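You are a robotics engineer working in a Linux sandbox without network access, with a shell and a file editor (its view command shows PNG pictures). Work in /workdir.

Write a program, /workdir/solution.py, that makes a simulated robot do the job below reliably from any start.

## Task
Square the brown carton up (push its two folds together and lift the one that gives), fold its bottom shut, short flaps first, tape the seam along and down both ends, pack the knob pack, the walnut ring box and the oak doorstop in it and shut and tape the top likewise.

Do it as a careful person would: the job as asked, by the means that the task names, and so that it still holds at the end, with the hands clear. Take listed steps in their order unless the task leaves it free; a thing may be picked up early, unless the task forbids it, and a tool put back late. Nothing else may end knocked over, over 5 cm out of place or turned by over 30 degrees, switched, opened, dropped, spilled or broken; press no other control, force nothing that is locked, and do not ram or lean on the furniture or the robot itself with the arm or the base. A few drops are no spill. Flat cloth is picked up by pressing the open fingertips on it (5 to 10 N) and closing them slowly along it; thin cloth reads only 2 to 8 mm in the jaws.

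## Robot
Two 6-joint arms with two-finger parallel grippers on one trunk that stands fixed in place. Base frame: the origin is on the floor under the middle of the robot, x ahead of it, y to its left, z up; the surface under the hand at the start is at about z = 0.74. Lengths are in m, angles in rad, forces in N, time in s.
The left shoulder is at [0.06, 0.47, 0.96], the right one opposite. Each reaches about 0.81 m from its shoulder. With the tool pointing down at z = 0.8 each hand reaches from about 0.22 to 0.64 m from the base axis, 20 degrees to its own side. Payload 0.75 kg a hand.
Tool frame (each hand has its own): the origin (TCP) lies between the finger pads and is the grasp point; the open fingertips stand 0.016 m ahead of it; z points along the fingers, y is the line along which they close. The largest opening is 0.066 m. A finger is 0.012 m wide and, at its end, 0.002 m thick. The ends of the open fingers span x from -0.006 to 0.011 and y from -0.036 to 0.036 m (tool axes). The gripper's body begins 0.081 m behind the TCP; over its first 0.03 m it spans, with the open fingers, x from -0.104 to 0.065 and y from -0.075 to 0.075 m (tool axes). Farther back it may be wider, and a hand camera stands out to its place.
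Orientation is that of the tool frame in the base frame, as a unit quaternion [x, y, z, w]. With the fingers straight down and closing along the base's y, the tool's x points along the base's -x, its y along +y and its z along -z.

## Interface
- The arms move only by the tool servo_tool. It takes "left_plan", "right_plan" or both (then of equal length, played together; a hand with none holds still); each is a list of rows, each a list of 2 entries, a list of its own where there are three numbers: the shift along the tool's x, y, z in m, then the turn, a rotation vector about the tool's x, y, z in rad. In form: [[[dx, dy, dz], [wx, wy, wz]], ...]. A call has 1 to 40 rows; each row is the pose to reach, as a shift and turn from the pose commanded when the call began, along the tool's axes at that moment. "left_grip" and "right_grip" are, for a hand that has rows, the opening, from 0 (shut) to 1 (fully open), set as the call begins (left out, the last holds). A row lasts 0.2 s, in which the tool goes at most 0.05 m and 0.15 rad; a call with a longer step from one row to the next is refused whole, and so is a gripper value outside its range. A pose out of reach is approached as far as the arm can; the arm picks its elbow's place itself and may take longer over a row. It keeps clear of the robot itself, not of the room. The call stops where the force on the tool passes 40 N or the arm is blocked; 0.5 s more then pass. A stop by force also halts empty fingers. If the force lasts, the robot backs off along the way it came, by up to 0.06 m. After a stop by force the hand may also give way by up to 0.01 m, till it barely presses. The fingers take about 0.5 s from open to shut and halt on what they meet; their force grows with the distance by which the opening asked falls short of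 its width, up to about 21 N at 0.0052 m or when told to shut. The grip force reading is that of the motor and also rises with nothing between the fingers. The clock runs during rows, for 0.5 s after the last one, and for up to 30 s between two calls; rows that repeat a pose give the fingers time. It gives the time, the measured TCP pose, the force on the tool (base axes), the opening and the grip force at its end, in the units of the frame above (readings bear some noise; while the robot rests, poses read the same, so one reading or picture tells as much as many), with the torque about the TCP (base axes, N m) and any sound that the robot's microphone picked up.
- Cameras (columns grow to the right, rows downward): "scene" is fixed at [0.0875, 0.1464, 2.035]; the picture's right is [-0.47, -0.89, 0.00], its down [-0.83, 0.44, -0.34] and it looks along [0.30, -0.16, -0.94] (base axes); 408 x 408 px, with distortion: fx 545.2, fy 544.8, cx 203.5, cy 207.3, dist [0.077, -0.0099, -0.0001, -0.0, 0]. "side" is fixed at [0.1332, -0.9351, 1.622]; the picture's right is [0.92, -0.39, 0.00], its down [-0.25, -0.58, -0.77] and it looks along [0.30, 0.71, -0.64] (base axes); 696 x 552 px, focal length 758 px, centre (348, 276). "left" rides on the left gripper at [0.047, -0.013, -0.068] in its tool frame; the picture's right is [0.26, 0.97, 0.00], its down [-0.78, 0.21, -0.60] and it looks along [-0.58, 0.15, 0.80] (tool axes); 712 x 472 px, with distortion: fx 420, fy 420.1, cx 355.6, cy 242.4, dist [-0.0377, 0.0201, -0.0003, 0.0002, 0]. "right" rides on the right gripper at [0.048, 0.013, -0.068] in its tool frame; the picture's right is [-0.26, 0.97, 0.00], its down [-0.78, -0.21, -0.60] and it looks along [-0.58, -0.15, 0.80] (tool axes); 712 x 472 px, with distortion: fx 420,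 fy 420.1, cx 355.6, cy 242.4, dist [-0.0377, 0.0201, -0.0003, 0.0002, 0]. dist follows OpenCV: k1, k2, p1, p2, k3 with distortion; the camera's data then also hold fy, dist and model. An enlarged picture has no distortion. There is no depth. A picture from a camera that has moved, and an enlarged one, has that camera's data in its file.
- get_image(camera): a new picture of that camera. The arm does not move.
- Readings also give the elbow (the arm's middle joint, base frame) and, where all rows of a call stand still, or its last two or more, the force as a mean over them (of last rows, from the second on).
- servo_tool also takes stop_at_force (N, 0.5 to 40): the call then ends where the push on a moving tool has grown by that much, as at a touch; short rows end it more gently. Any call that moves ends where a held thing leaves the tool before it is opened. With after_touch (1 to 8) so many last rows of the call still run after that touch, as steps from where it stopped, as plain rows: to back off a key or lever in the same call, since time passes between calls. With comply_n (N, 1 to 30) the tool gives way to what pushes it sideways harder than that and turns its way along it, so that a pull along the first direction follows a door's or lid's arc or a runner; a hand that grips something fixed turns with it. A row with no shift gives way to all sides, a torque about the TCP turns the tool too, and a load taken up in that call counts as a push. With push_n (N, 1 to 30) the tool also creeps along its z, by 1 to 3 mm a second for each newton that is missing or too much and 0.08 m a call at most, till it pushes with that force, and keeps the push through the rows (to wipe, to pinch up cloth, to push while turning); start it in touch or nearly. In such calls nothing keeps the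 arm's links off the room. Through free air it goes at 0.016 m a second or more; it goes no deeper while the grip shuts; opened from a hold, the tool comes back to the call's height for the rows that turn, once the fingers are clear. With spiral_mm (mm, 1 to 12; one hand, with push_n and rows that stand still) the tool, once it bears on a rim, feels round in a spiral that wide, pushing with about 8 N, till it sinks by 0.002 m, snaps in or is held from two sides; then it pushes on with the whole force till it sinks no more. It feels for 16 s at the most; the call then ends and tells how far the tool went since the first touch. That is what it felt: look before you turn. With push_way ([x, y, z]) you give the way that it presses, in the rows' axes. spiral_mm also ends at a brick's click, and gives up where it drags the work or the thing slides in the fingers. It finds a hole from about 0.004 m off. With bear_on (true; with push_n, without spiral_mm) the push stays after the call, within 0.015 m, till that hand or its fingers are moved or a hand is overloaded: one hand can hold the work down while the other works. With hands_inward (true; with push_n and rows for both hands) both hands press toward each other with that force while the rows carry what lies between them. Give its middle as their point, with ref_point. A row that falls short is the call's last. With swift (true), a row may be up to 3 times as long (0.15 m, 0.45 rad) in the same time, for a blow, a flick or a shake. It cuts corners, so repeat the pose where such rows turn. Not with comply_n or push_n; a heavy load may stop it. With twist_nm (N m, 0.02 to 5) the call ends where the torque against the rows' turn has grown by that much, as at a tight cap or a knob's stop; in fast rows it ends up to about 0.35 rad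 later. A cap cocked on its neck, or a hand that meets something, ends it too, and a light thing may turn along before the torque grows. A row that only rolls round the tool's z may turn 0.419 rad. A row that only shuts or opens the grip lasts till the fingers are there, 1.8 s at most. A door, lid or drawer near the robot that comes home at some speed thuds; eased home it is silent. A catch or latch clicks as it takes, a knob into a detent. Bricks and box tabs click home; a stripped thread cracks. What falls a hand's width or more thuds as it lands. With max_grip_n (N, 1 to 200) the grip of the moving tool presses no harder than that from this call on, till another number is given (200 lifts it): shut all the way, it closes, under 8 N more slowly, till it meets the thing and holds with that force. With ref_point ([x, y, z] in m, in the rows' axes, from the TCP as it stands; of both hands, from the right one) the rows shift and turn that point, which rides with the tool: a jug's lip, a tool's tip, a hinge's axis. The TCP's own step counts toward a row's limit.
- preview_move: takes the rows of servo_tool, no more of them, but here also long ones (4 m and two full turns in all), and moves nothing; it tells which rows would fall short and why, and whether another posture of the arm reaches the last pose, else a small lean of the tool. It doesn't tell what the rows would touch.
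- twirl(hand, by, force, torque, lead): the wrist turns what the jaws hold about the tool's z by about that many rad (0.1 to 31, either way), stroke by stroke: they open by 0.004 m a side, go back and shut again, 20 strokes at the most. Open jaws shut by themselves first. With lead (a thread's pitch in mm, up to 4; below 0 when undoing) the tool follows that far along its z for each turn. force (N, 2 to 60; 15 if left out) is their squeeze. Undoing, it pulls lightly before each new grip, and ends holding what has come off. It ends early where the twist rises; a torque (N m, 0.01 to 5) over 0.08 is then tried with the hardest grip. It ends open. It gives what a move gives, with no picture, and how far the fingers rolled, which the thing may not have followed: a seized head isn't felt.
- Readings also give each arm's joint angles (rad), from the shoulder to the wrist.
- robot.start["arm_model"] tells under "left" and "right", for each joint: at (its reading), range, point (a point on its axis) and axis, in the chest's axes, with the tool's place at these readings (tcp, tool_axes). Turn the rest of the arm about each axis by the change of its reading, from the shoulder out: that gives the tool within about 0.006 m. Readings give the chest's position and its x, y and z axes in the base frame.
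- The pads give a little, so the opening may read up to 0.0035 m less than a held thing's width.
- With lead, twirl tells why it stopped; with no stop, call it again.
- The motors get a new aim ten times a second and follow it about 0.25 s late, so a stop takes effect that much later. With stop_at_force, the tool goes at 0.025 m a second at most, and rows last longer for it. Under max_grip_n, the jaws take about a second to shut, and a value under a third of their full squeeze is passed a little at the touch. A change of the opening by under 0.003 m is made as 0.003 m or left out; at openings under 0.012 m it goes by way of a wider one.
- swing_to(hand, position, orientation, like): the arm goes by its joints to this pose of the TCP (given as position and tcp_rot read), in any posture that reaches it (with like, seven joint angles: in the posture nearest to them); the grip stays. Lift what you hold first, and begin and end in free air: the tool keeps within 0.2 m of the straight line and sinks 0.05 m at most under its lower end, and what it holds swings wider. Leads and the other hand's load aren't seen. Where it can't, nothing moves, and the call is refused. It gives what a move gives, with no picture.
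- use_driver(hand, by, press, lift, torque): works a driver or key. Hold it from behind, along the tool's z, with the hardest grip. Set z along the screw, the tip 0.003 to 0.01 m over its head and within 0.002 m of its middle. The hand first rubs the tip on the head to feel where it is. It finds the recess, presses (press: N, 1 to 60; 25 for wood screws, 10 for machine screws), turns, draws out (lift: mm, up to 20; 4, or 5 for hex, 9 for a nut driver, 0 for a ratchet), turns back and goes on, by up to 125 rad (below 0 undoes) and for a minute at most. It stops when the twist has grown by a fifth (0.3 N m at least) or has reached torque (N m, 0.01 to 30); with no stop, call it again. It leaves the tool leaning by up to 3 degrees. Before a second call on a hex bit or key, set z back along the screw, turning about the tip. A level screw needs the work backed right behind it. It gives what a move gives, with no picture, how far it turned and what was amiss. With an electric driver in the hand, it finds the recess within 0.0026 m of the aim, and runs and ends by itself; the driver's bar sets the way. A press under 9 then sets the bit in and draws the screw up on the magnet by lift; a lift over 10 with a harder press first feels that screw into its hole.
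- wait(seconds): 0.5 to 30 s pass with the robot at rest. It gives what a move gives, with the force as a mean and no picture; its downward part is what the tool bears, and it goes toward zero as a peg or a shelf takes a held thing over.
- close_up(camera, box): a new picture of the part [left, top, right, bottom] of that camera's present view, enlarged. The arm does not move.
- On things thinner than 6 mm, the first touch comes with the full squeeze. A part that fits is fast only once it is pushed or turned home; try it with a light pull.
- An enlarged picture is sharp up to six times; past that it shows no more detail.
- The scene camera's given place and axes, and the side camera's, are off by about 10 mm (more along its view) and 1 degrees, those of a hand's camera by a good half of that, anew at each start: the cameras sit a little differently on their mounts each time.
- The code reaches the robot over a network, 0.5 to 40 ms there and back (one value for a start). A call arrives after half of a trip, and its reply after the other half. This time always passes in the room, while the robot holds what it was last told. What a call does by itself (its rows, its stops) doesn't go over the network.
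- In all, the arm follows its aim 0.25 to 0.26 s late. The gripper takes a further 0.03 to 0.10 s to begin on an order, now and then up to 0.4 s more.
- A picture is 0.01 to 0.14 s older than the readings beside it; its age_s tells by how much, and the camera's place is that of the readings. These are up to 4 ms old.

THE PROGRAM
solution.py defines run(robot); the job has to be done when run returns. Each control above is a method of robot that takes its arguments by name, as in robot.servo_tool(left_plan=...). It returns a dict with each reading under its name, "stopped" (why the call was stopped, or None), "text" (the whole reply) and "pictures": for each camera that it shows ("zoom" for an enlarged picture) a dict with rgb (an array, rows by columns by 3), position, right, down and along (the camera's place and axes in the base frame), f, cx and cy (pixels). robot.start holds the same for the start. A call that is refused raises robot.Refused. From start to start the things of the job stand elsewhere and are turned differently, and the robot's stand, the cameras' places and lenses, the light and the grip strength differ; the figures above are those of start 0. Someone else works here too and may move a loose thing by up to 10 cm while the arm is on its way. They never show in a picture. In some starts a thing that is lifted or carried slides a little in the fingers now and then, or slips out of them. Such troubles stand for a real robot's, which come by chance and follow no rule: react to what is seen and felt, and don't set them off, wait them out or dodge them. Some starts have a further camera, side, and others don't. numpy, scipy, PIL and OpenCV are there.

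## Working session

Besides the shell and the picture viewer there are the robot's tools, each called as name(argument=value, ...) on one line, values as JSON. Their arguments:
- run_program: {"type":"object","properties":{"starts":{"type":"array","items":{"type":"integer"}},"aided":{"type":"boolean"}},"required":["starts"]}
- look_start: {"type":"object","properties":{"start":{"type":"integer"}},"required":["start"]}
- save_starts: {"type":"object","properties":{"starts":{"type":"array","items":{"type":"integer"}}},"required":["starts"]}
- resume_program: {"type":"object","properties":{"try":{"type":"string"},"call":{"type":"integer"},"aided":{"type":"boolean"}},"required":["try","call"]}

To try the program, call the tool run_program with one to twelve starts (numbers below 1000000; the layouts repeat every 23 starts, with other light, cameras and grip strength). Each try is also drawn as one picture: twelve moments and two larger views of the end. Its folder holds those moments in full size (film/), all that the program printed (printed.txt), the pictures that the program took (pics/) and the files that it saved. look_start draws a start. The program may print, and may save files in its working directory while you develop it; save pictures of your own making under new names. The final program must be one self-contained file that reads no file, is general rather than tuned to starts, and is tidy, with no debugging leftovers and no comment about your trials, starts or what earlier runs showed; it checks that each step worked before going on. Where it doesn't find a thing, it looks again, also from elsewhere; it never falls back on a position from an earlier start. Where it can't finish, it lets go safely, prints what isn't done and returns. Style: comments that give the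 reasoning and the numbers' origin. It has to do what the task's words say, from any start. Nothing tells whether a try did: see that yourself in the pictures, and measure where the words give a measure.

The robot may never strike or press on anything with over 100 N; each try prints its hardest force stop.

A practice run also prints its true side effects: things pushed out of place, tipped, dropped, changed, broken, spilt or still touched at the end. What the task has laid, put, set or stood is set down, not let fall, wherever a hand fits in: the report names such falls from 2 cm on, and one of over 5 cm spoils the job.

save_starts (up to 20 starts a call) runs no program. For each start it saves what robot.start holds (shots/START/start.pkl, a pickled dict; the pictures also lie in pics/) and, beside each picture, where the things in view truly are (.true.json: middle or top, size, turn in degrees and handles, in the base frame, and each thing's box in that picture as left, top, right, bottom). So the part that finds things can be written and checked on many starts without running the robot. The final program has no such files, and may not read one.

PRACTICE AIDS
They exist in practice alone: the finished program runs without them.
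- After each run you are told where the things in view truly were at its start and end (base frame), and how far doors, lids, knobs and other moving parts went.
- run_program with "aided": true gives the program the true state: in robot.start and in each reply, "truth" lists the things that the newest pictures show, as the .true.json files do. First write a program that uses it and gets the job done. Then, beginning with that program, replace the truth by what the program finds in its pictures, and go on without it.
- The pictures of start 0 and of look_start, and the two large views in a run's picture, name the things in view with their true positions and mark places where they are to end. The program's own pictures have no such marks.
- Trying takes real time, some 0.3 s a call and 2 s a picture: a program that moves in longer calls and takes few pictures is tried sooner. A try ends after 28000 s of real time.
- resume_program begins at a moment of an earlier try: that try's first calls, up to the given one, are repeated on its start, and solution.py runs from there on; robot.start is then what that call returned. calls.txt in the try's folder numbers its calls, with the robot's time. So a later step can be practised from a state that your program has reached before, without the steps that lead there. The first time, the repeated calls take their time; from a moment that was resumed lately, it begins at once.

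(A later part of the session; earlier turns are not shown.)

```bash
cd /workdir; ls runs | tail -30; cat dev/lg.sh; sed -n '/def lay_tape/,/def end_views/p' dev/src_096/j_tape.py
```

```text
095_start30
095_start31
095_start32
095_start7
096_start21
096_start23
096_start28
096_start32
096_start33
096_start34
096_start35
096_start36
096_start37
096_start38
096_start39
096_start40
097_start39
098_start39
099_start28
099_start32
099_start38
099_start39
099_start40
099_start41
099_start42
099_start43
099_start44
099_start45
099_start46
099_start47
#!/bin/bash
# lg.sh n [pattern]: key lines of the logs of the last n runs
cd /workdir/runs; for d in $(ls | sort -n | tail -${1:-1}); do echo "## $d $(grep '^==' $d/log.txt | tr -d '=' | tr '\n' ' ')"; grep -E "${2:-FAIL|STOP|SOUND|NOT DONE|tape |Error|line }" $d/log.txt | cut -c1-150 | head -${3:-14}; done
    def lay_tape(self):
        """Rolls the tape up the far end, along the seam and down the near end, in one strip.

        The roller touches the ends at x = 111 and the top at z = 16, and the tape takes from about 4 N on. Along the
        seam the arm gives way by 4.5 mm a newton and the gun twists in the grip, so the roller is sent well into the card.
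        """
        left, arm, frame = self.left, self.right, self.carton.facing(TAPE_YAW)[:3, :3].T
        roller, harder = place(inv(self.held), ROLLER), 6 * min(self.misses, 2)

        def roll(*stops, along="xyz", settle=False):
            stops = np.vstack([np.linspace(a, b, 5)[1:] for a, b in itertools.pairwise([last[:], *stops])])
            last[:] = stops[-1]
            path, axes = {arm: [self.gun_hand(*stop) for stop in stops]}, frame[["xyz".index(a) for a in along]]
            if settle:
                self.settle(path, 0.003, axes, roller, step=0.01, turn=0.06)
            else:
                self.move(path, step=0.008, turn=0.06)
                self.learn([arm], axes, roller)
            self.debug("roll", last)
            self.check_gun()

        def hold_down(inward, along):
            """The left hand steps to another place, so far inward of its crease, and presses the carton down there."""
            spot = shift(*along * frame[0]) @ self.on_long_flap(left, inward, 0.006, 50)
            self.settle({left: shift(z=0.025) @ left.goal}, 0.008, np.eye(3)[2:], step=0.01)
            self.move({left: shift(z=0.025) @ spot}, step=0.01)
            self.press({left: spot}, 20, step=0.008)

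        last = list(READY)
        roll((135, 5, -62), settle=True)
        roll((125, -30, -62), settle=True)
        roll((80 - harder, -30, -62), along="y")
        roll((80 - harder, -14, -62), along="yz", settle=True)
        roll((90, -10, -62), along="y")
        # The roller would catch under the rim, so it is lifted round this corner; the tape bridges such a short way.
        roll((112, 24, -50), settle=True)
        self.glance(self.carton, glimpse=True)      # it may have given way, and then the roller would miss the rim
        roll((85, 26, -35), settle=True)
        roll((85, -5, -30), (50, -5, -15), along="xy")
        hold_down(0.02, 0)      # the tape now holds the flaps, and the left hand makes way
        roll((-20, -5, 0), along="xy")
        roll((-78, -5, 25), along="xy")
        hold_down(0.055, 0.015)     # pressed beside the seam, the carton would tip and turn away from the roller
        # The more the gun leans, the less it twists. Lower down the hand would meet the robot's stand for that.
        lean = 76 if self.rim == RIM_BOTTOM_UP else 66
        roll((-92, -5, 33), (-122, -3, 48), along="y")
        roll((-122, -12, lean), settle=True)
        roll((-68 + harder, -12, lean), (-68 + harder, -38, lean), along="y")
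        # The roll would meet the rim before the blade meets the card, but the tape parts as the gun is drawn away.
        roll((-135, -36, lean - 9), (-160, -20, 45), along="y")
        roll((-160, 70, 20), (-60, 110, 0), along="y")

    def end_views(self):
```

```bash
cd /workdir; cat dev/harness.py; cat dev/full.py; cat src/z_job.py
```

```text
# ================= development harness (not part of the final program) =================
import pickle, os, time, traceback
np.set_printoptions(precision=4, suppress=True, linewidth=200)
import sys,types
def _reg():
    m=types.ModuleType(__name__); m.__dict__.update(globals()); sys.modules[__name__]=m
class Spy:
    def __init__(s,r,n=0): s.r=r; s.n=n; s.start=r.start; s.Refused=r.Refused; s.last=r.start; s.T={}; s.note(r.start); s.g=None
    def note(s,r):
        s.last=r
        for t in r.get('truth',[]): s.T[t['name']]=dict(t,n=s.n)
    def __getattr__(s,name):
        def f(**k):
            r=getattr(s.r,name)(**k); s.n+=1; _trace(s,name,k,r); s.note(r)
            if r.get('stopped'): print(s.n,'STOP',r['stopped'][:110])
            if r.get('sound'): print(s.n,'SOUND',r['sound'])
            return r
        return f
    def car(s,tag=''):
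        T={t['name'].replace('brown carton','').strip():t for t in s.last.get('truth',[]) if 'brown carton' in t['name']}
        c=T.get(''); w=T.get('left wall') or T.get('right wall') or {}
        print(s.n,tag,':',*((*np.int32(np.round(np.array(c['centre'])*1e3)),int(c['yaw']),c['tilt']) if c else ()),'W',w.get('now'),' '.join(''.join(x[0] for x in n.split()[:2])+f"{t['now']:.0f}" for n,t in sorted(T.items(),key=lambda a:a[0].split()[1:]+[a[0]]) if 'flap' in n and abs(t['now'])>2),end='')
def dump(obj,f):
    _reg(); r=obj.robot; obj.robot=None
    try: pickle.dump(obj,open(f,'wb'))
    finally: obj.robot=r
def load(f,robot=None):
    _reg(); o=pickle.load(open(f,'rb')); o.robot=robot; return o
_play=Mover.play
def _dplay(s,postures,**k):
    n0=s.robot.n
    try: _play(s,postures,**k)
    except Failed as e:
        print(s.robot.n,'PLAY',str(e)[:130])
        if 'row' in str(e) and 'force' not in str(e):
            for a,P in postures.items():
                P=np.array(P); i=np.argmin([distance(a.nominal(q),a.reading)[1]+5*distance(a.nominal(q),a.reading)[0] for q in P]); print('   ',a.name,i,len(P),'plan',P[i],'read',a.joints)
        raise
Mover.play=_dplay
QUIET=False
def _note(s,thing,views,state,support,in_sight):
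    R=s.robot; n={'carton':'brown carton','tape gun':'red tape gun'}.get(thing.name,thing.name); t=R.T.get(n)
    if not(QUIET and support>=.8 and in_sight>=.35): print(R.n,'see',thing.name[:6],np.round(state[:2]*1e3).astype(int),np.round(state[2:]).astype(int),'%.2f %.2f'%(support,in_sight),'|',t and (t['centre'][:2],t['yaw']) if t and t['n']>=R.n-1 else '')
    for i,v in enumerate(views):
        im=np.uint8(np.clip(v.rgb,0,255)).copy()
        for q in thing.solids(state): cv2.polylines(im,[cv2.convexHull(np.int32(v.project(q)*16))],True,(0,255,0) if support>=.7 and in_sight>=.25 else (255,0,0),1,cv2.LINE_AA,4)
        cv2.putText(im,f'{R.n} {support:.2f}',(4,22),0,0.8,(0,0,255),2); cv2.imwrite(f'see_{R.n:03d}_{i}.jpg',im[...,::-1])
Watcher.note=_note
def _dbg(s,*a):
    R=s.robot
    if isinstance(a[0],str) and a[0]=='seat':
        print(R.n,'hold',a[0][:4],np.r_[a[1][:3]*1e3,np.degrees(a[1][3:])].round().astype(int),'%.2f'%a[2],['%.3f'%h.width for h in s.arms]); return
    if R.aided and not any(t["name"]=="brown carton" for t in R.last.get("truth",[])): R.get_image(camera="scene")
    R.car(' '.join(str(np.round(x).astype(int) if isinstance(x,list) else x) for x in a if isinstance(x,(str,int,float)) or isinstance(x,list) and len(x)==3))
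    for h in s.arms: print(' |',h.name[0],*((h.goal-h.pose)[:3,3]*1e3).round().astype(int),'w%.0f'%(h.width*1e3),end='')
    print()
Job.debug=_dbg
def begin(robot,res=None):
    R=Spy(robot,res[1] if res else 0); R.aided='truth' in robot.start
    R.g=load(f'/workdir/runs/{res[0]}/at_{res[1]}.pkl',R) if res else Job(R)
    return R.g
def mark(g,tag):
    print('==',tag,g.robot.n); dump(g,f'at_{g.robot.n}.pkl')
SHOT=[0]
def shot(g,tag,point=None,size=0.4,side=True,hand=None):
    """debug pictures: scene zoom and side zoom about a point"""
    R=g.robot; point=np.array(point if point is not None else (*g.carton.state[:2],0.84)); ims=[]
    ims.append(g.zoom(point,size).rgb)
    if side and 'side' in R.start['pictures']:
        v=View(R.start['pictures']['side'],np.eye(4)); h=size/2/v.pixel_size(point); u,w=np.clip(v.project(point),h,v.size-h)
        ims.append(R.close_up(camera='side',box=[int(u-h),int(w-h),int(u+h),int(w+h)])['pictures']['zoom']['rgb'])
    if hand: ims.append(R.get_image(camera=hand)['pictures'][hand]['rgb'])
    for i,im in enumerate(ims):
        im=np.uint8(np.clip(im,0,255)).copy(); cv2.putText(im,f'{R.n} {tag}',(4,26),0,0.9,(255,0,0),2); cv2.imwrite(f'shot_{R.n:03d}_{i}.jpg',im[...,::-1])
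def guarded(f):
    def run(robot):
        try: f(robot)
        except Exception:
            t=traceback.format_exc().splitlines(); print('\n'.join([l.strip()[20:] for l in t if l.strip().startswith('File')][-5:]+t[-1:]))
        robot.close_up(camera='scene',box=[0,0,20,20])
    return run
TRACE=[False]
_play2=Mover.play
def _tplay(s,postures,**k):
    try: _play2(s,postures,**k)
    finally:
        if TRACE[0]:
            L=s.robot.last
            print(s.robot.n,*[f"{h.name[0]} {(h.pose[:3,3]*1e3).round().astype(int)} c{((h.command-h.reading)[:3,3]*1e3).round().astype(int)} F{np.round(L[h.name+'_wrist_force']).astype(int)}".replace('  ',' ').replace('[ ','[') for h in postures])
Mover.play=_tplay
_dbg0=Job.debug
def _dbg2(s,*a):
    if isinstance(a[0],str) and a[0]=='tape':
        print(s.robot.n,'tape %.2f'%a[1],np.round(np.array(a[2])*1e3))
        for i,v in enumerate(a[3]): cv2.imwrite(f'tape_{s.robot.n:04d}_{i}.jpg',np.uint8(np.clip(v.rgb,0,255))[...,::-1])
    elif VERB[0] or (isinstance(a[0],str) and a[0] in KEY): _dbg0(s,*a)
VERB=[True]; KEY=set()
Job.debug=_dbg2
def flow(g,first=0,last=99,tries=4):
    steps=[("cal",g.calibrate),("survey",g.survey),("square",g.square_up),("stand",g.stand_up),("bottom",g.shut),("over",g.turn_over)]+[(n,partial(lambda n:g.pack(next(i for i in g.items if n in i.name)),n)) for n in("knob","doorstop","ring")]+[("top",g.shut)]
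    for name,step in steps[first:last]:
        if not any(g.succeeds(step) for _ in range(tries)): print('NOT DONE',name); return
        mark(g,name)
import builtins
def print(*a,**k):
    with open('log.txt','a') as f: builtins.print(*a,**k,file=f)
_succ=Job.succeeds
def _dsucc(s,step,*a):
    def wrapped(*a):
        try: step(*a)
        except Exception as e:
            t=traceback.extract_tb(e.__traceback__); print(s.robot.n,'FAIL','>'.join(f.name for f in t[1:] if f.name[0] not in '_<' and f.name not in('play','move','stay'))[:110],':',str(e)[:100])
            try: shot(s,'fail',size=0.6,side=False)
            except Exception: pass
            raise
    return _succ(s,wrapped,*a)
Job.succeeds=_dsucc
_lg=Job.let_go
def _dlg(s):
    try: _lg(s)
    except Exception as e:
        print(s.robot.n,'FAIL let_go','>'.join(f.name for f in traceback.extract_tb(e.__traceback__)[1:] if f.name[0] not in '_<')[:80],str(e)[:100]); raise
Job.let_go=_dlg
def _trace(s,name,k,r):
    g=getattr(s,'g',None)
    with open('trace.txt','a') as f:
        fr=[x.name for x in traceback.extract_stack()[::-1] if x.name not in('play','move','stay','_dplay','_tplay','f','_trace','<dictcomp>','<genexpr>')][:2]
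        o=[str(s.n),name[:5],'<'.join(fr)]
        if g and name=='servo_tool':
            for h in g.arms:
                if h.name+'_plan' in k:
                    j=np.delete(r[h.name+'_joint angles'],2); p=h.actual(j)[:3,3]
                    o.append(f"{h.name[0]} {(p*1e3).round().astype(int)} c{((place(h.command@shift(z=-TIP)@motion(*k[h.name+'_plan'][-1]),(0,0,TIP))-h.nominal(j)[:3,3])*1e3).round().astype(int)} F{np.round(r[h.name+'_wrist_force']).astype(int)} w{r[h.name+'_grip_width']*1e3:.0f}")
        for t in r.get('truth',[]):
            if t['name'] in('brown carton','knob pack','walnut ring box','oak doorstop','red tape gun'):
                old=s.T.get(t['name']); c=np.array(t['centre'])
                if old is None or norm(c-old['centre'])>0.008: o.append(f"[{t['name'].split()[-1]} {(c*1e3).round().astype(int)} {t['yaw']:.0f} t{t.get('tilt',0):.0f}]")
        builtins.print(' '.join(' '.join(o).split()).replace('[ ','['),file=f)
def true_roller(g):
    """true roller in the true carton frame (mm), carton centre and yaw, twist of the gun against what is reckoned"""
    R=g.robot
    if not all(any(t['name']==n for t in R.last.get('truth',[])) for n in('brown carton','red tape gun')): R.get_image(camera='scene')
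    c,u=R.T['brown carton'],R.T['red tape gun']; yaw=TAPE_YAW+wrap(c['yaw']-TAPE_YAW,180); F=turn_z(yaw)
    side=np.sign((g.carton.state[:2]-c['centre'][:2])@F[:2,1]); C=shift(*c['centre'][:2],TABLE+g.rim)@F@shift(y=side*0.067)
    G=g.right.pose@inv(g.held); d=np.subtract(u['handles'][0],u['centre']); d=d/norm(d)
    loc=G[:3,:3].T@d; a0=np.degrees(np.arctan2(-17,-94)); tw=wrap(np.degrees(np.arctan2(loc[1],loc[0]))-a0); sw=np.degrees(np.arcsin(loc[2]))
    Gt=G@turn_y(sw)@turn_z(tw); Gt[:3,3]=np.array(u['centre'])-Gt[:3,:3]@(0,0,0.029)
    I=lambda v:' '.join('%d'%round(x) for x in v)
    return f"true [{I(place(inv(C)@Gt,ROLLER)*1e3)}] own [{I(place(inv(C)@G,ROLLER)*1e3)}] tw {tw:.0f} sw {sw:.0f} C {I(C[:2,3]*1e3)} {yaw:.0f} fl {max(abs(t['now']-90) for n,t in R.T.items() if 'flap' in n and 'now' in t and ('front' in n or 'back' in n) and ('bottom' in n)==(g.rim==RIM_BOTTOM_UP)):.0f} lead {I(F[:3,:3].T@g.right.lead*1e3)} d{norm(g.right.deeper)*1e3:.0f}"+('' if u['n']>=R.n-1 else ' OLD')
_dbg3=Job.debug
def _dbg4(s,*a):
    if isinstance(a[0],str) and a[0]=='roll' and s.robot.aided: print(s.robot.n,'roll',*np.round(a[1]).astype(int),true_roller(s))
    else: _dbg3(s,*a)
Job.debug=_dbg4
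_lt=Job.lay_tape
def _dlt(s): mark(s,'gun'); _lt(s)
Job.lay_tape=_dlt
@guarded
def run(robot):
    global QUIET; QUIET=False
    flow(begin(robot),tries=4)


# ----------------------------------------------------------------------------------------- the job

class Job(Packer):
    """Runs the steps, and after any trouble gets the hands clear so that the step can begin anew."""

    def let_go(self):
        reply = self.robot.wait(seconds=1)      # fingers that have lost their load are still closing
        for arm in self.arms:
            arm.read(reply)
            arm.busy = False
            if arm.width < 0.012:   # nothing that is carried is this thin
                arm.load = []
        pinching = [arm for arm in self.arms if 0.0005 < arm.width < 0.012]
        if pinching:
            self.grip(pinching, 0.033)
        clear = self.carton.top + 0.06
        for arm in self.arms:
            back = shift(z=0.01) @ arm.goal @ shift(z=-0.025)
            low = arm.outline(arm.posture)[:, 2].min()
            if low < clear:
                with suppress(Failed):      # at the end of its reach the arm gets clear by parking
                    self.move({arm: [back, shift(z=clear - low) @ back]}, step=0.015)
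        self.park()
        for arm in self.arms:
            if arm.load:
                arm.put_back()

    def succeeds(self, step, *arguments):
        try:
            step(*arguments)
            return True
        except (Failed, self.robot.Refused) as trouble:
            print(f"Trouble: {trouble}")
        for _ in range(3):
            with suppress(Failed, self.robot.Refused):
                self.let_go()
                break
        return False

    def steps(self):
        yield "measuring the robot", self.calibrate
        yield "finding the things", self.survey
        yield "squaring the carton up", self.square_up
        yield "standing it bottom up", self.stand_up
        yield "shutting and taping the bottom", self.shut
        yield "turning it over", self.turn_over
        for item in self.items:
            yield f"packing the {item.name}", partial(self.pack, item)
        yield "shutting and taping the top", self.shut

    def square_up(self):
        self.drag()
        self.square()

    def debug(self, *a):
        pass


def run(robot):
    job = Job(robot)
    steps = list(job.steps())
    for done, (_, step) in enumerate(steps):
        if not any(job.succeeds(step) for _ in range(4)):
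            print("Not done:", "; ".join(name for name, _ in steps[done:]))
            return
    print("The carton is packed, shut and taped.")
```

```bash
cd /workdir/runs; for d in 099_start28 099_start39 099_start41 099_start42; do echo "## $d"; grep -E "roll (111|86|118 -28|116|100|52)|tape [01]" $d/log.txt | cut -c1-140 | head -40; done
```

```text
## 099_start28
368 roll 118 -28 -62 true [119 -1 -29] own [122 -2 -30] tw 0 sw -0 C 365 -31 -36 fl 4 lead 0 6 32 d0
370 roll 111 -28 -62 true [115 -1 -28] own [115 -2 -27] tw 1 sw -0 C 365 -31 -36 fl 4 lead 0 6 32 d0
372 roll 111 -12 -62 true [115 -2 -28] own [111 -3 -11] tw 6 sw -0 C 365 -31 -36 fl 4 lead 0 6 37 d2
374 roll 116 22 -45 true [121 2 16] own [119 -2 23] tw 3 sw 0 C 365 -31 -36 fl 4 lead -3 6 30 d0
378 roll 86 24 -5 true [82 -4 25] own [88 -3 26] tw -1 sw -1 C 365 -31 -36 fl 4 lead -3 6 30 d0
380 roll 86 16 -5 true [76 0 13] own [86 -2 12] tw -3 sw -0 C 364 -31 -36 fl 0 lead -3 10 30 d3
382 roll 52 16 0 true [57 1 13] own [66 -1 13] tw -2 sw -0 C 363 -33 -36 fl 0 lead -3 10 30 d3
436 tape 1.00 [55. 40.]
773 roll 118 -28 -62 true [111 1 -28] own [112 0 -29] tw 0 sw -0 C 365 -38 -37 fl 1 lead -2 10 32 d0
775 roll 111 -28 -62 true [110 4 -28] own [109 1 -24] tw 2 sw 0 C 365 -38 -37 fl 1 lead -2 10 32 d0
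777 roll 111 -12 -62 true [109 4 -28] own [103 3 -9] tw 7 sw -0 C 365 -38 -37 fl 1 lead -2 10 32 d3
778 roll 116 22 -45 true [120 4 17] own [114 2 27] tw 4 sw -0 C 365 -38 -37 fl 1 lead -2 10 32 d0
783 roll 86 24 -5 true [71 2 25] own [83 -1 24] tw -2 sw 0 C 365 -38 -37 fl 1 lead -3 9 27 d0
785 roll 86 16 -5 true [67 0 13] own [81 -2 11] tw -3 sw -0 C 365 -38 -37 fl 1 lead -3 16 27 d5
787 roll 52 16 0 true [45 -1 11] own [60 -1 10] tw -4 sw -1 C 365 -38 -37 fl 0 lead -3 13 27 d6
845 tape 1.00 [70. 10.]
908 roll 118 -28 -62 true [111 1 -28] own [114 0 -31] tw -0 sw -0 C 368 -36 -37 fl 0 lead -4 8 18 d0
910 roll 111 -28 -62 true [109 1 -43] own [108 -1 -40] tw 2 sw 0 C 368 -36 -37 fl 0 lead -4 8 18 d0
912 roll 111 -12 -62 true [108 2 -36] own [99 1 -13] tw 9 sw -0 C 368 -36 -37 fl 0 lead -4 7 31 d5
913 roll 116 22 -45 true [119 1 16] own [113 -1 26] tw 5 sw -0 C 368 -36 -37 fl 0 lead -4 7 31 d0
918 roll 86 24 -5 true [66 4 28] own [79 0 26] tw -3 sw 1 C 368 -36 -37 fl 0 lead -3 9 27 d0
920 roll 86 16 -5 true [66 4 12] own [78 -2 10] tw -3 sw 1 C 368 -36 -37 fl 0 lead -3 15 27 d3
922 roll 52 16 0 true [49 4 11] own [62 -1 11] tw -3 sw 0 C 368 -36 -37 fl 0 lead -3 15 27 d5
981 tape 1.00 [70. 10.]
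1048 roll 118 -28 -62 true [110 1 -27] own [112 1 -30] tw 0 sw -0 C 372 -34 -37 fl 0 lead -2 10 29 d0
1050 roll 111 -28 -62 true [108 3 -34] own [106 3 -25] tw 4 sw -1 C 371 -34 -37 fl 0 lead -2 10 29 d0
1052 roll 111 -12 -62 true [109 -1 -31] own [100 0 -11] tw 8 sw -1 C 362 -29 -37 fl 0 lead -2 6 31 d7
1053 roll 116 22 -45 true [129 2 19] own [124 2 27] tw 4 sw -1 C 362 -29 -37 fl 0 lead -2 6 31 d0
1060 roll 86 24 -5 true [70 1 26] own [82 -1 25] tw -3 sw 0 C 362 -29 -37 fl 0 lead -2 10 18 d0
1062 roll 86 16 -5 true [67 0 12] own [83 1 9] tw -4 sw -1 C 362 -29 -37 fl 0 lead -2 14 18 d6
1064 roll 52 16 0 true [57 -2 12] own [69 -2 11] tw -3 sw -0 C 362 -29 -37 fl 0 lead -2 8 18 d5
1116 tape 1.00 [70. 10.]
1181 roll 118 -28 -62 true [111 -2 -30] own [114 -1 -32] tw 0 sw -1 C 368 -28 -37 fl 0 lead -4 8 18 d0
1183 roll 111 -28 -62 true [109 0 -51] own [106 0 -39] tw 4 sw -0 C 355 -20 -37 fl 0 lead -4 8 18 d1
1185 roll 111 -12 -62 true [110 -2 -38] own [100 0 -13] tw 9 sw -1 C 355 -20 -37 fl 0 lead -4 8 31 d10
1186 roll 116 22 -45 true [132 -2 13] own [127 -1 24] tw 4 sw -1 C 355 -20 -37 fl 0 lead -4 8 31 d0
1193 roll 86 24 -5 true [70 2 25] own [84 -1 23] tw -3 sw 0 C 355 -20 -37 fl 0 lead 2 9 17 d0
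1195 roll 86 16 -5 true [66 2 13] own [87 0 7] tw -5 sw -0 C 355 -20 -37 fl 0 lead 2 13 17 d7
1198 roll 52 16 0 true [62 0 12] own [74 -3 10] tw -3 sw 0 C 355 -20 -37 fl 0 lead 2 10 17 d6
1252 tape 1.00 [70. 10.]
## 099_start39
407 roll 118 -28 -62 true [114 4 -34] own [125 -6 -28] tw 1 sw -0 C 361 -16 -33 fl 2 lead 0 8 34 d0
409 roll 111 -28 -62 true [113 2 -34] own [123 -6 -24] tw 2 sw -0 C 361 -16 -33 fl 2 lead 0 8 34 d0
411 roll 111 -12 -62 true [114 1 -25] own [122 -7 -13] tw 3 sw -0 C 361 -16 -33 fl 2 lead 0 7 39 d0
413 roll 116 22 -45 true [118 4 9] own [123 -7 22] tw 3 sw 0 C 361 -16 -33 fl 2 lead -4 5 32 d0
419 roll 86 24 -5 true [79 1 28] own [91 -6 26] tw -1 sw -0 C 361 -16 -33 fl 2 lead 2 7 26 d0
421 roll 86 16 -5 true [81 -1 12] own [94 -8 11] tw -2 sw -0 C 361 -16 -33 fl 0 lead 2 10 26 d4
423 roll 52 16 0 true [58 2 13] own [73 -4 11] tw -2 sw -0 C 360 -18 -33 fl 0 lead 2 10 26 d4
482 tape 1.00 [60. 40.]
774 roll 118 -28 -62 true [114 2 -28] own [120 -5 -29] tw 0 sw -1 C 361 -33 -35 fl 4 lead 0 8 21 d0
776 roll 111 -28 -62 true [109 2 -35] own [114 -3 -34] tw 1 sw -1 C 361 -33 -35 fl 4 lead 0 8 21 d0
778 roll 111 -12 -62 true [109 4 -16] own [114 -5 -12] tw 1 sw -0 C 361 -32 -35 fl 4 lead 0 7 32 d0
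779 roll 116 22 -45 true [117 5 21] own [119 -5 26] tw 2 sw 0 C 361 -32 -35 fl 4 lead 0 7 32 d0
784 roll 86 24 -5 true [80 2 27] own [87 -6 26] tw -0 sw 0 C 361 -32 -35 fl 4 lead -1 8 27 d0
788 roll 86 16 -5 true [75 -1 12] own [85 -7 10] tw -1 sw -1 C 361 -32 -35 fl 0 lead -1 17 27 d1
791 roll 52 16 0 true [48 2 11] own [61 -4 11] tw -2 sw -0 C 361 -33 -35 fl 0 lead -1 10 27 d5
844 tape 1.00 [70. 70.]
## 099_start41
417 roll 118 -28 -62 true [121 2 -30] own [122 -3 -32] tw 0 sw 0 C 361 -34 -34 fl 1 lead -1 8 22 d0
419 roll 111 -28 -62 true [115 5 -38] own [115 -1 -37] tw 1 sw 1 C 361 -34 -34 fl 1 lead -1 8 22 d0
421 roll 111 -12 -62 true [116 2 -22] own [114 -1 -15] tw 3 sw 0 C 361 -34 -34 fl 1 lead -1 7 35 d1
422 roll 116 22 -45 true [125 4 22] own [122 -1 26] tw 3 sw 1 C 361 -34 -34 fl 1 lead -1 7 35 d0
427 roll 86 24 -5 true [83 -1 26] own [89 -4 26] tw -1 sw 0 C 361 -34 -34 fl 1 lead 0 8 28 d0
429 roll 86 16 -5 true [80 -3 13] own [87 -5 12] tw -1 sw 0 C 361 -34 -34 fl 0 lead 0 8 28 d3
433 roll 52 16 0 true [50 -4 14] own [60 -5 13] tw -2 sw 0 C 361 -33 -34 fl 0 lead 0 14 28 d3
492 tape 1.00 [60. 60.]
770 roll 118 -28 -62 true [112 3 -29] own [112 -1 -30] tw 0 sw 0 C 367 -35 -37 fl 4 lead -1 9 17 d0
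772 roll 111 -28 -62 true [109 3 -39] own [107 -1 -37] tw 2 sw 0 C 367 -35 -37 fl 4 lead -1 9 17 d0
774 roll 111 -12 -62 true [108 4 -19] own [106 0 -13] tw 3 sw 0 C 367 -35 -37 fl 4 lead -1 8 33 d1
775 roll 116 22 -45 true [116 5 22] own [112 0 27] tw 3 sw 1 C 367 -35 -37 fl 4 lead -1 8 33 d0
780 roll 86 24 -5 true [76 1 26] own [80 -2 26] tw -1 sw 1 C 367 -35 -37 fl 4 lead 0 9 28 d0
783 roll 86 16 -5 true [72 -1 11] own [80 -3 10] tw -2 sw 0 C 367 -35 -37 fl 0 lead 0 17 28 d2
786 roll 52 16 0 true [47 3 12] own [56 -2 11] tw -2 sw 1 C 367 -35 -37 fl 0 lead 0 11 28 d5
842 tape 1.00 [70. 70.]
## 099_start42
319 roll 118 -28 -62 true [120 3 -28] own [115 2 -28] tw 0 sw 1 C 370 -27 -35 fl 4 lead 0 8 33 d0
321 roll 111 -28 -62 true [112 4 -31] own [106 2 -27] tw 1 sw 1 C 370 -27 -35 fl 4 lead 0 8 33 d1
323 roll 111 -12 -62 true [112 4 -27] own [101 2 -9] tw 6 sw 1 C 370 -27 -35 fl 4 lead 0 5 39 d4
325 roll 116 22 -45 true [127 2 9] own [112 0 24] tw 6 sw 1 C 370 -27 -35 fl 4 lead -2 6 33 d0
329 roll 86 24 -5 true [77 -1 20] own [80 -2 27] tw -2 sw 1 C 370 -27 -35 fl 4 lead -2 6 33 d0
333 roll 86 16 -5 true [70 -2 13] own [79 -2 18] tw -4 sw 0 C 370 -27 -35 fl 1 lead -3 11 33 d0
335 roll 52 16 0 true [50 1 14] own [59 0 19] tw -4 sw 0 C 370 -27 -35 fl 1 lead -3 11 33 d0
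386 tape 0.93 [60. 10.]
462 roll 118 -28 -62 true [120 2 -31] own [117 0 -31] tw -0 sw 1 C 363 -35 -36 fl 1 lead 4 7 30 d0
464 roll 111 -28 -62 true [111 3 -31] own [107 2 -28] tw 1 sw 1 C 363 -35 -36 fl 1 lead 4 7 30 d0
466 roll 111 -12 -62 true [113 0 -32] own [102 -1 -9] tw 7 sw 1 C 362 -34 -35 fl 1 lead 4 5 34 d4
468 roll 116 22 -45 true [129 0 6] own [113 0 25] tw 7 sw 0 C 362 -34 -35 fl 1 lead -1 4 31 d0
473 roll 86 24 -5 true [77 -1 20] own [82 -2 26] tw -3 sw 1 C 362 -34 -35 fl 1 lead 1 6 28 d0
475 roll 86 16 -5 true [73 -4 14] own [83 -3 18] tw -4 sw 0 C 362 -34 -35 fl 1 lead 1 6 28 d0
478 roll 52 16 0 true [51 -4 15] own [62 -1 19] tw -5 sw -1 C 361 -34 -35 fl 1 lead 1 13 28 d0
529 tape 0.93 [60. 10.]
592 roll 118 -28 -62 true [118 3 -31] own [114 1 -29] tw 0 sw 1 C 362 -29 -35 fl 1 lead 1 8 32 d0
594 roll 111 -28 -62 true [112 4 -35] own [106 2 -28] tw 2 sw 0 C 362 -29 -35 fl 1 lead 1 8 32 d1
596 roll 111 -12 -62 true [112 4 -32] own [100 3 -10] tw 7 sw 0 C 362 -29 -35 fl 1 lead 2 6 36 d4
597 roll 116 22 -45 true [132 2 8] own [116 2 26] tw 7 sw 0 C 362 -29 -35 fl 1 lead 2 6 36 d0
602 roll 86 24 -5 true [83 -1 18] own [83 -2 27] tw -2 sw 1 C 362 -29 -35 fl 1 lead 0 7 29 d0
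604 roll 86 16 -5 true [73 -2 14] own [80 -2 21] tw -3 sw 0 C 362 -29 -35 fl 1 lead 0 7 29 d0
606 roll 52 16 0 true [50 -1 14] own [57 -3 21] tw -4 sw 1 C 362 -29 -35 fl 1 lead 0 7 29 d0
662 tape 1.00 [60. 40.]
927 roll 118 -28 -62 true [115 4 -26] own [112 2 -27] tw -1 sw 1 C 363 -38 -35 fl 2 lead 3 11 35 d0
930 roll 111 -28 -62 true [110 2 -28] own [104 2 -21] tw 2 sw -0 C 363 -37 -35 fl 2 lead 3 7 35 d0
935 roll 111 -12 -62 true [111 1 -31] own [99 0 -9] tw 7 sw -0 C 363 -37 -35 fl 2 lead 3 6 22 d5
938 roll 116 22 -45 true [128 2 4] own [112 0 22] tw 7 sw 0 C 363 -37 -35 fl 2 lead 0 11 34 d0
944 roll 86 24 -5 true [76 2 20] own [81 0 27] tw -3 sw 1 C 363 -37 -35 fl 2 lead 3 11 26 d0
946 roll 86 16 -5 true [76 -2 11] own [83 -3 17] tw -3 sw 1 C 363 -37 -35 fl 1 lead 3 11 26 d0
950 roll 52 16 0 true [51 -1 11] own [61 -1 17] tw -5 sw -0 C 363 -37 -35 fl 1 lead 3 17 26 d0
1005 tape 1.00 [70. 10.]
1071 roll 118 -28 -62 true [116 3 -25] own [113 3 -25] tw -0 sw 0 C 365 -31 -34 fl 0 lead 5 12 36 d0
1073 roll 111 -28 -62 true [109 3 -26] own [105 2 -22] tw 1 sw 0 C 365 -31 -34 fl 0 lead 5 9 36 d0
1077 roll 111 -12 -62 true [110 1 -31] own [100 0 -11] tw 6 sw 0 C 363 -30 -34 fl 0 lead 5 6 27 d4
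1079 roll 116 22 -45 true [129 1 -1] own [112 -2 18] tw 7 sw 1 C 363 -30 -34 fl 0 lead 1 8 30 d0
1083 roll 86 24 -5 true [80 2 18] own [82 -2 26] tw -2 sw 1 C 363 -30 -34 fl 0 lead 1 8 30 d0
1086 roll 86 16 -5 true [74 -2 12] own [81 -2 19] tw -3 sw 0 C 363 -30 -34 fl 0 lead 1 16 30 d0
1088 roll 52 16 0 true [53 1 12] own [60 1 19] tw -3 sw 0 C 363 -30 -34 fl 0 lead 1 13 30 d0
1142 tape 1.00 [70. 70.]
```

```bash
cd /workdir/runs; grep -E "see tape|FAIL|==" 099_start45/log.txt | head -40; ls 099_start45 | head -50; sed -n 1,119p ../src/e_look.py
```

```text
== cal 58
62 see tape g [ 463 -434] [22] 0.65 0.98 | ([0.463, -0.431], 22.0)
64 see tape g [409  80] [144] 0.08 1.00 | ([0.463, -0.431], 22.0)
66 see tape g [ 463 -434] [22] 0.63 0.98 | ([0.463, -0.431], 22.0)
71 see tape g [ 449 -440] [22] 0.57 0.98 | ([0.463, -0.431], 22.0)
74 see tape g [ 448 -439] [22] 0.70 0.70 | ([0.463, -0.431], 22.0)
77 see tape g [ 536 -417] [159] 0.81 0.87 | ([0.463, -0.431], 22.0)
80 see tape g [ 343 -303] [-71] 0.19 0.12 | ([0.463, -0.431], 22.0)
80 FAIL survey>find : the tape gun is not to be seen
85 see tape g [ 463 -434] [22] 0.63 0.98 | ([0.463, -0.431], 22.0)
87 see tape g [391  69] [121] 0.08 0.93 | ([0.463, -0.431], 22.0)
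89 see tape g [ 463 -434] [22] 0.65 0.98 | ([0.463, -0.431], 22.0)
92 see tape g [ 450 -440] [22] 0.59 0.98 | ([0.463, -0.431], 22.0)
95 see tape g [ 449 -439] [22] 0.69 0.69 | ([0.463, -0.431], 22.0)
98 see tape g [ 536 -417] [159] 0.77 0.89 | ([0.463, -0.431], 22.0)
101 see tape g [ 343 -298] [-71] 0.32 0.11 | ([0.463, -0.431], 22.0)
101 FAIL survey>find : the tape gun is not to be seen
106 see tape g [ 463 -434] [22] 0.64 0.98 | ([0.463, -0.431], 22.0)
108 see tape g [407  76] [144] 0.09 1.00 | ([0.463, -0.431], 22.0)
110 see tape g [ 463 -434] [22] 0.63 0.98 | ([0.463, -0.431], 22.0)
113 see tape g [ 449 -439] [23] 0.58 0.98 | ([0.463, -0.431], 22.0)
116 see tape g [ 448 -439] [22] 0.70 0.70 | ([0.463, -0.431], 22.0)
119 see tape g [ 536 -417] [159] 0.82 0.86 | ([0.463, -0.431], 22.0)
122 see tape g [ 344 -306] [-71] 0.18 0.13 | ([0.463, -0.431], 22.0)
122 FAIL survey>find : the tape gun is not to be seen
127 see tape g [ 463 -434] [22] 0.63 0.98 | ([0.463, -0.431], 22.0)
129 see tape g [385  62] [104] 0.09 0.82 | ([0.463, -0.431], 22.0)
131 see tape g [ 463 -434] [22] 0.64 0.98 | ([0.463, -0.431], 22.0)
134 see tape g [ 449 -440] [22] 0.58 0.98 | ([0.463, -0.431], 22.0)
137 see tape g [ 449 -438] [22] 0.68 0.69 | ([0.463, -0.431], 22.0)
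140 see tape g [ 536 -417] [159] 0.85 0.86 | ([0.463, -0.431], 22.0)
143 see tape g [ 344 -303] [-71] 0.19 0.12 | ([0.463, -0.431], 22.0)
143 FAIL survey>find : the tape gun is not to be seen
at_58.pkl
calls.txt
film
film.png
log.txt
pics
printed.txt
see_060_0.jpg
see_062_0.jpg
see_064_0.jpg
see_066_0.jpg
see_071_0.jpg
see_074_0.jpg
see_077_0.jpg
see_080_0.jpg
see_083_0.jpg
see_085_0.jpg
see_087_0.jpg
see_089_0.jpg
see_092_0.jpg
see_095_0.jpg
see_098_0.jpg
see_101_0.jpg
see_104_0.jpg
see_106_0.jpg
see_108_0.jpg
see_110_0.jpg
see_113_0.jpg
see_116_0.jpg
see_119_0.jpg
see_122_0.jpg
see_125_0.jpg
see_127_0.jpg
see_129_0.jpg
see_131_0.jpg
see_134_0.jpg
see_137_0.jpg
see_140_0.jpg
see_143_0.jpg
shot_081_0.jpg
shot_102_0.jpg
shot_123_0.jpg
shot_144_0.jpg
solution.py
trace.txt


class Watcher(Rig):
    """Finds the things and keeps track of them."""

    def __init__(self, robot):
        super().__init__(robot)
        self.carton = Thing("carton", FLAT_SHAPE, 180, (0.43, -0.15, 0.0))
        self.gun = Thing("tape gun", GUN_SHAPE, 360, (0.46, -0.46, 0.0), field=orange_or_red, area=(0.13, 0.18))
        self.items = make_items()     # those not yet packed

    def obstacles(self):
        carton = self.carton
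        return [(*carton.state[:2], carton.size / 2 + 0.03, carton.top + 0.025)] if carton.top > TABLE + 0.03 else []

    def others(self, thing):
        return [solid for other in (self.carton, self.gun, *self.items) if other.seen and other is not thing
                for solid in other.solids()]

    def match(self, thing, views, state, glimpse=False):
        """Takes the state that fits the pictures best near a given one, if they bear it out.

        If a glimpse will do, a thing that the arms hide almost wholly keeps its state unless what shows of it disagrees.
        """
        loads = [place(arm.pose, solid) for arm in self.arms for solid in arm.load]
        for view in views:
            view.hidden = view.hidden + self.others(thing) + loads
        attempt = partial(fit, views, thing.field, thing.solids, spread=thing.spread, within=1.5 + 5 * thing.size)
        best = attempt(state)
        if best[1] < 0.7 and thing is not self.carton:      # a like-coloured edge nearby may have caught the fit
            nearby = (attempt(state + (*step, 0), reaches=(0.005, 0.003)) for step in 0.005 * np.r_[np.eye(2), -np.eye(2)])
            best = max(best, *nearby, key=lambda result: result[1])
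        if isinstance(thing, Item) and thing.period == 360:     # from above, a wedge's two ends look much alike
            turned = attempt(best[0] + (0, 0, 180))
            best = turned if turned[1] > best[1] + 0.1 else best
        state, support, in_sight = best
        self.note(thing, views, state, support, in_sight)
        stayed = thing.seen and norm(state[:2] - thing.state[:2]) < 0.008 and abs(state[2] - thing.state[2]) < 6
        if in_sight < 0.25:
            return glimpse and (in_sight < 0.12 or support > 0.7 and stayed)
        # Two long sides alone, or the gun's roll, give up to 0.65; that is enough only if the thing has not moved.
        if support < (0.58 if stayed and glimpse else 0.7) or (thing is self.gun and in_sight < 0.8 and not stayed):
            return False
        if thing is self.gun and not stayed and not self.handle_shows(views, state):
            return False
        thing.state, thing.seen, thing.known = state, True, True
        return True

    def handle_shows(self, views, state):
        """The gun's nose has much the outline of its handle, but only the handle is red rather than orange."""
        spots = place(on_table(*state[:3]), block(range(-140, -39, 10), (-23, -17, -11), (40,)))
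        hue = max(np.median(sample(2 * view.red - view.warm, view.project(spots)[None])) for view in views)
        return hue > 0.1    # it measures 0.2 where it glares and up to 0.9 elsewhere; tape and card are below 0

    def note(self, *args):
        pass

    def close_view(self, thing, state):
        return self.zoom(np.vstack(thing.solids(state)).mean(0), 1.15 * thing.size + 0.08)

    def glance(self, thing, glimpse=False):
        """Looks where the thing was, with the arms where they are."""
        return self.match(thing, [self.close_view(thing, thing.state)], thing.state, glimpse)

    def search_in(self, thing, view, centre, extent):
        centre, field = np.r_[centre, TABLE], thing.field(view) * (1 - view.mask(self.others(thing)))
        yaws = thing.state[2] + np.arange(-thing.period / 2, thing.period / 2, 5 if thing.size > 0.2 else 10)
        # A thing looks the same only over a part of the picture, so a wide area is searched in tiles.
        counts = np.int32(np.divide(extent, 0.2 * norm(view.pose[:3, 3] - centre))) + 1
        tiles = itertools.product(*(np.linspace(-e, e, 2 * n + 1)[1::2] for e, n in zip(extent, counts)), [0])
        scan = partial(search, view, field, thing.shape(*thing.state[3:]), yaws=yaws)
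        _, x, y, _ = max(scan(centre + tile, extent / counts) for tile in tiles)
        _, *found = scan(np.array([x, y, TABLE]), (0.04, 0.04))     # as it looks just there
        return np.r_[found, thing.state[3:]]

    def find(self, thing):
        """Looks where the thing was, then round about and all over the table from above, then from both hands."""
        if thing.seen and self.glance(thing):
            return
        self.park()
        x, y = thing.state[:2]
        around, halves = ((x, y), (0.11, 0.11)), [((0.44, y), (0.22, 0.2)) for y in (0.1, -0.45)]
        for centre, extent in [around] * thing.known + [(thing.home, thing.area), *halves]:
            state = self.search_in(thing, self.zoom(np.r_[centre, TABLE], 0.75), centre, extent)
            if self.match(thing, [self.close_view(thing, state)], state):
                return
        # From these poses a hand sees the table from its front edge on.
        for y in sorted((0.2, 0.08, -0.12, -0.33, -0.45, -0.57), key=lambda y: abs(y - thing.state[1]))[:4]:
            arm = self.left if y > 0 else self.right
            if arm.busy or arm.load:
                continue
            self.approach({arm: [shift(0.27, y, 1.0) @ turn_y(10) @ DOWN]}, grip=1.0, hold=2)
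            view = self.hand_view(arm)
            state = self.search_in(thing, view, (0.44, y), (0.22, 0.2))
            self.park(arm)
            if self.match(thing, [view], state):
                return
        thing.seen = False
        raise Failed(f"the {thing.name} is not to be seen")

    def close_in(self, thing, plan, by_hand=False, **options):
        """Brings the hands to the first poses of plan() and looks again, as somebody may have moved the thing."""
        def stayed():
            return np.all(np.less(distance(before, thing.pose), (0.015, 0.2)))

        false_alarms = 0    # with the hands in the way, the view may be too poor to tell
        for _ in range(6):
            paths, before = plan(), thing.pose
            self.approach(paths, hold=2, **options)
            self.learn(paths)
            if false_alarms == 2:
                return
            views = [self.hand_view(arm) for arm in paths] if by_hand else [self.close_view(thing, thing.state)]
            if self.match(thing, views, thing.state, glimpse=True) and stayed():
                return
            self.park()
            self.find(thing)
            false_alarms += stayed()
        raise Failed(f"the {thing.name} is not where the hands go for it")
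```

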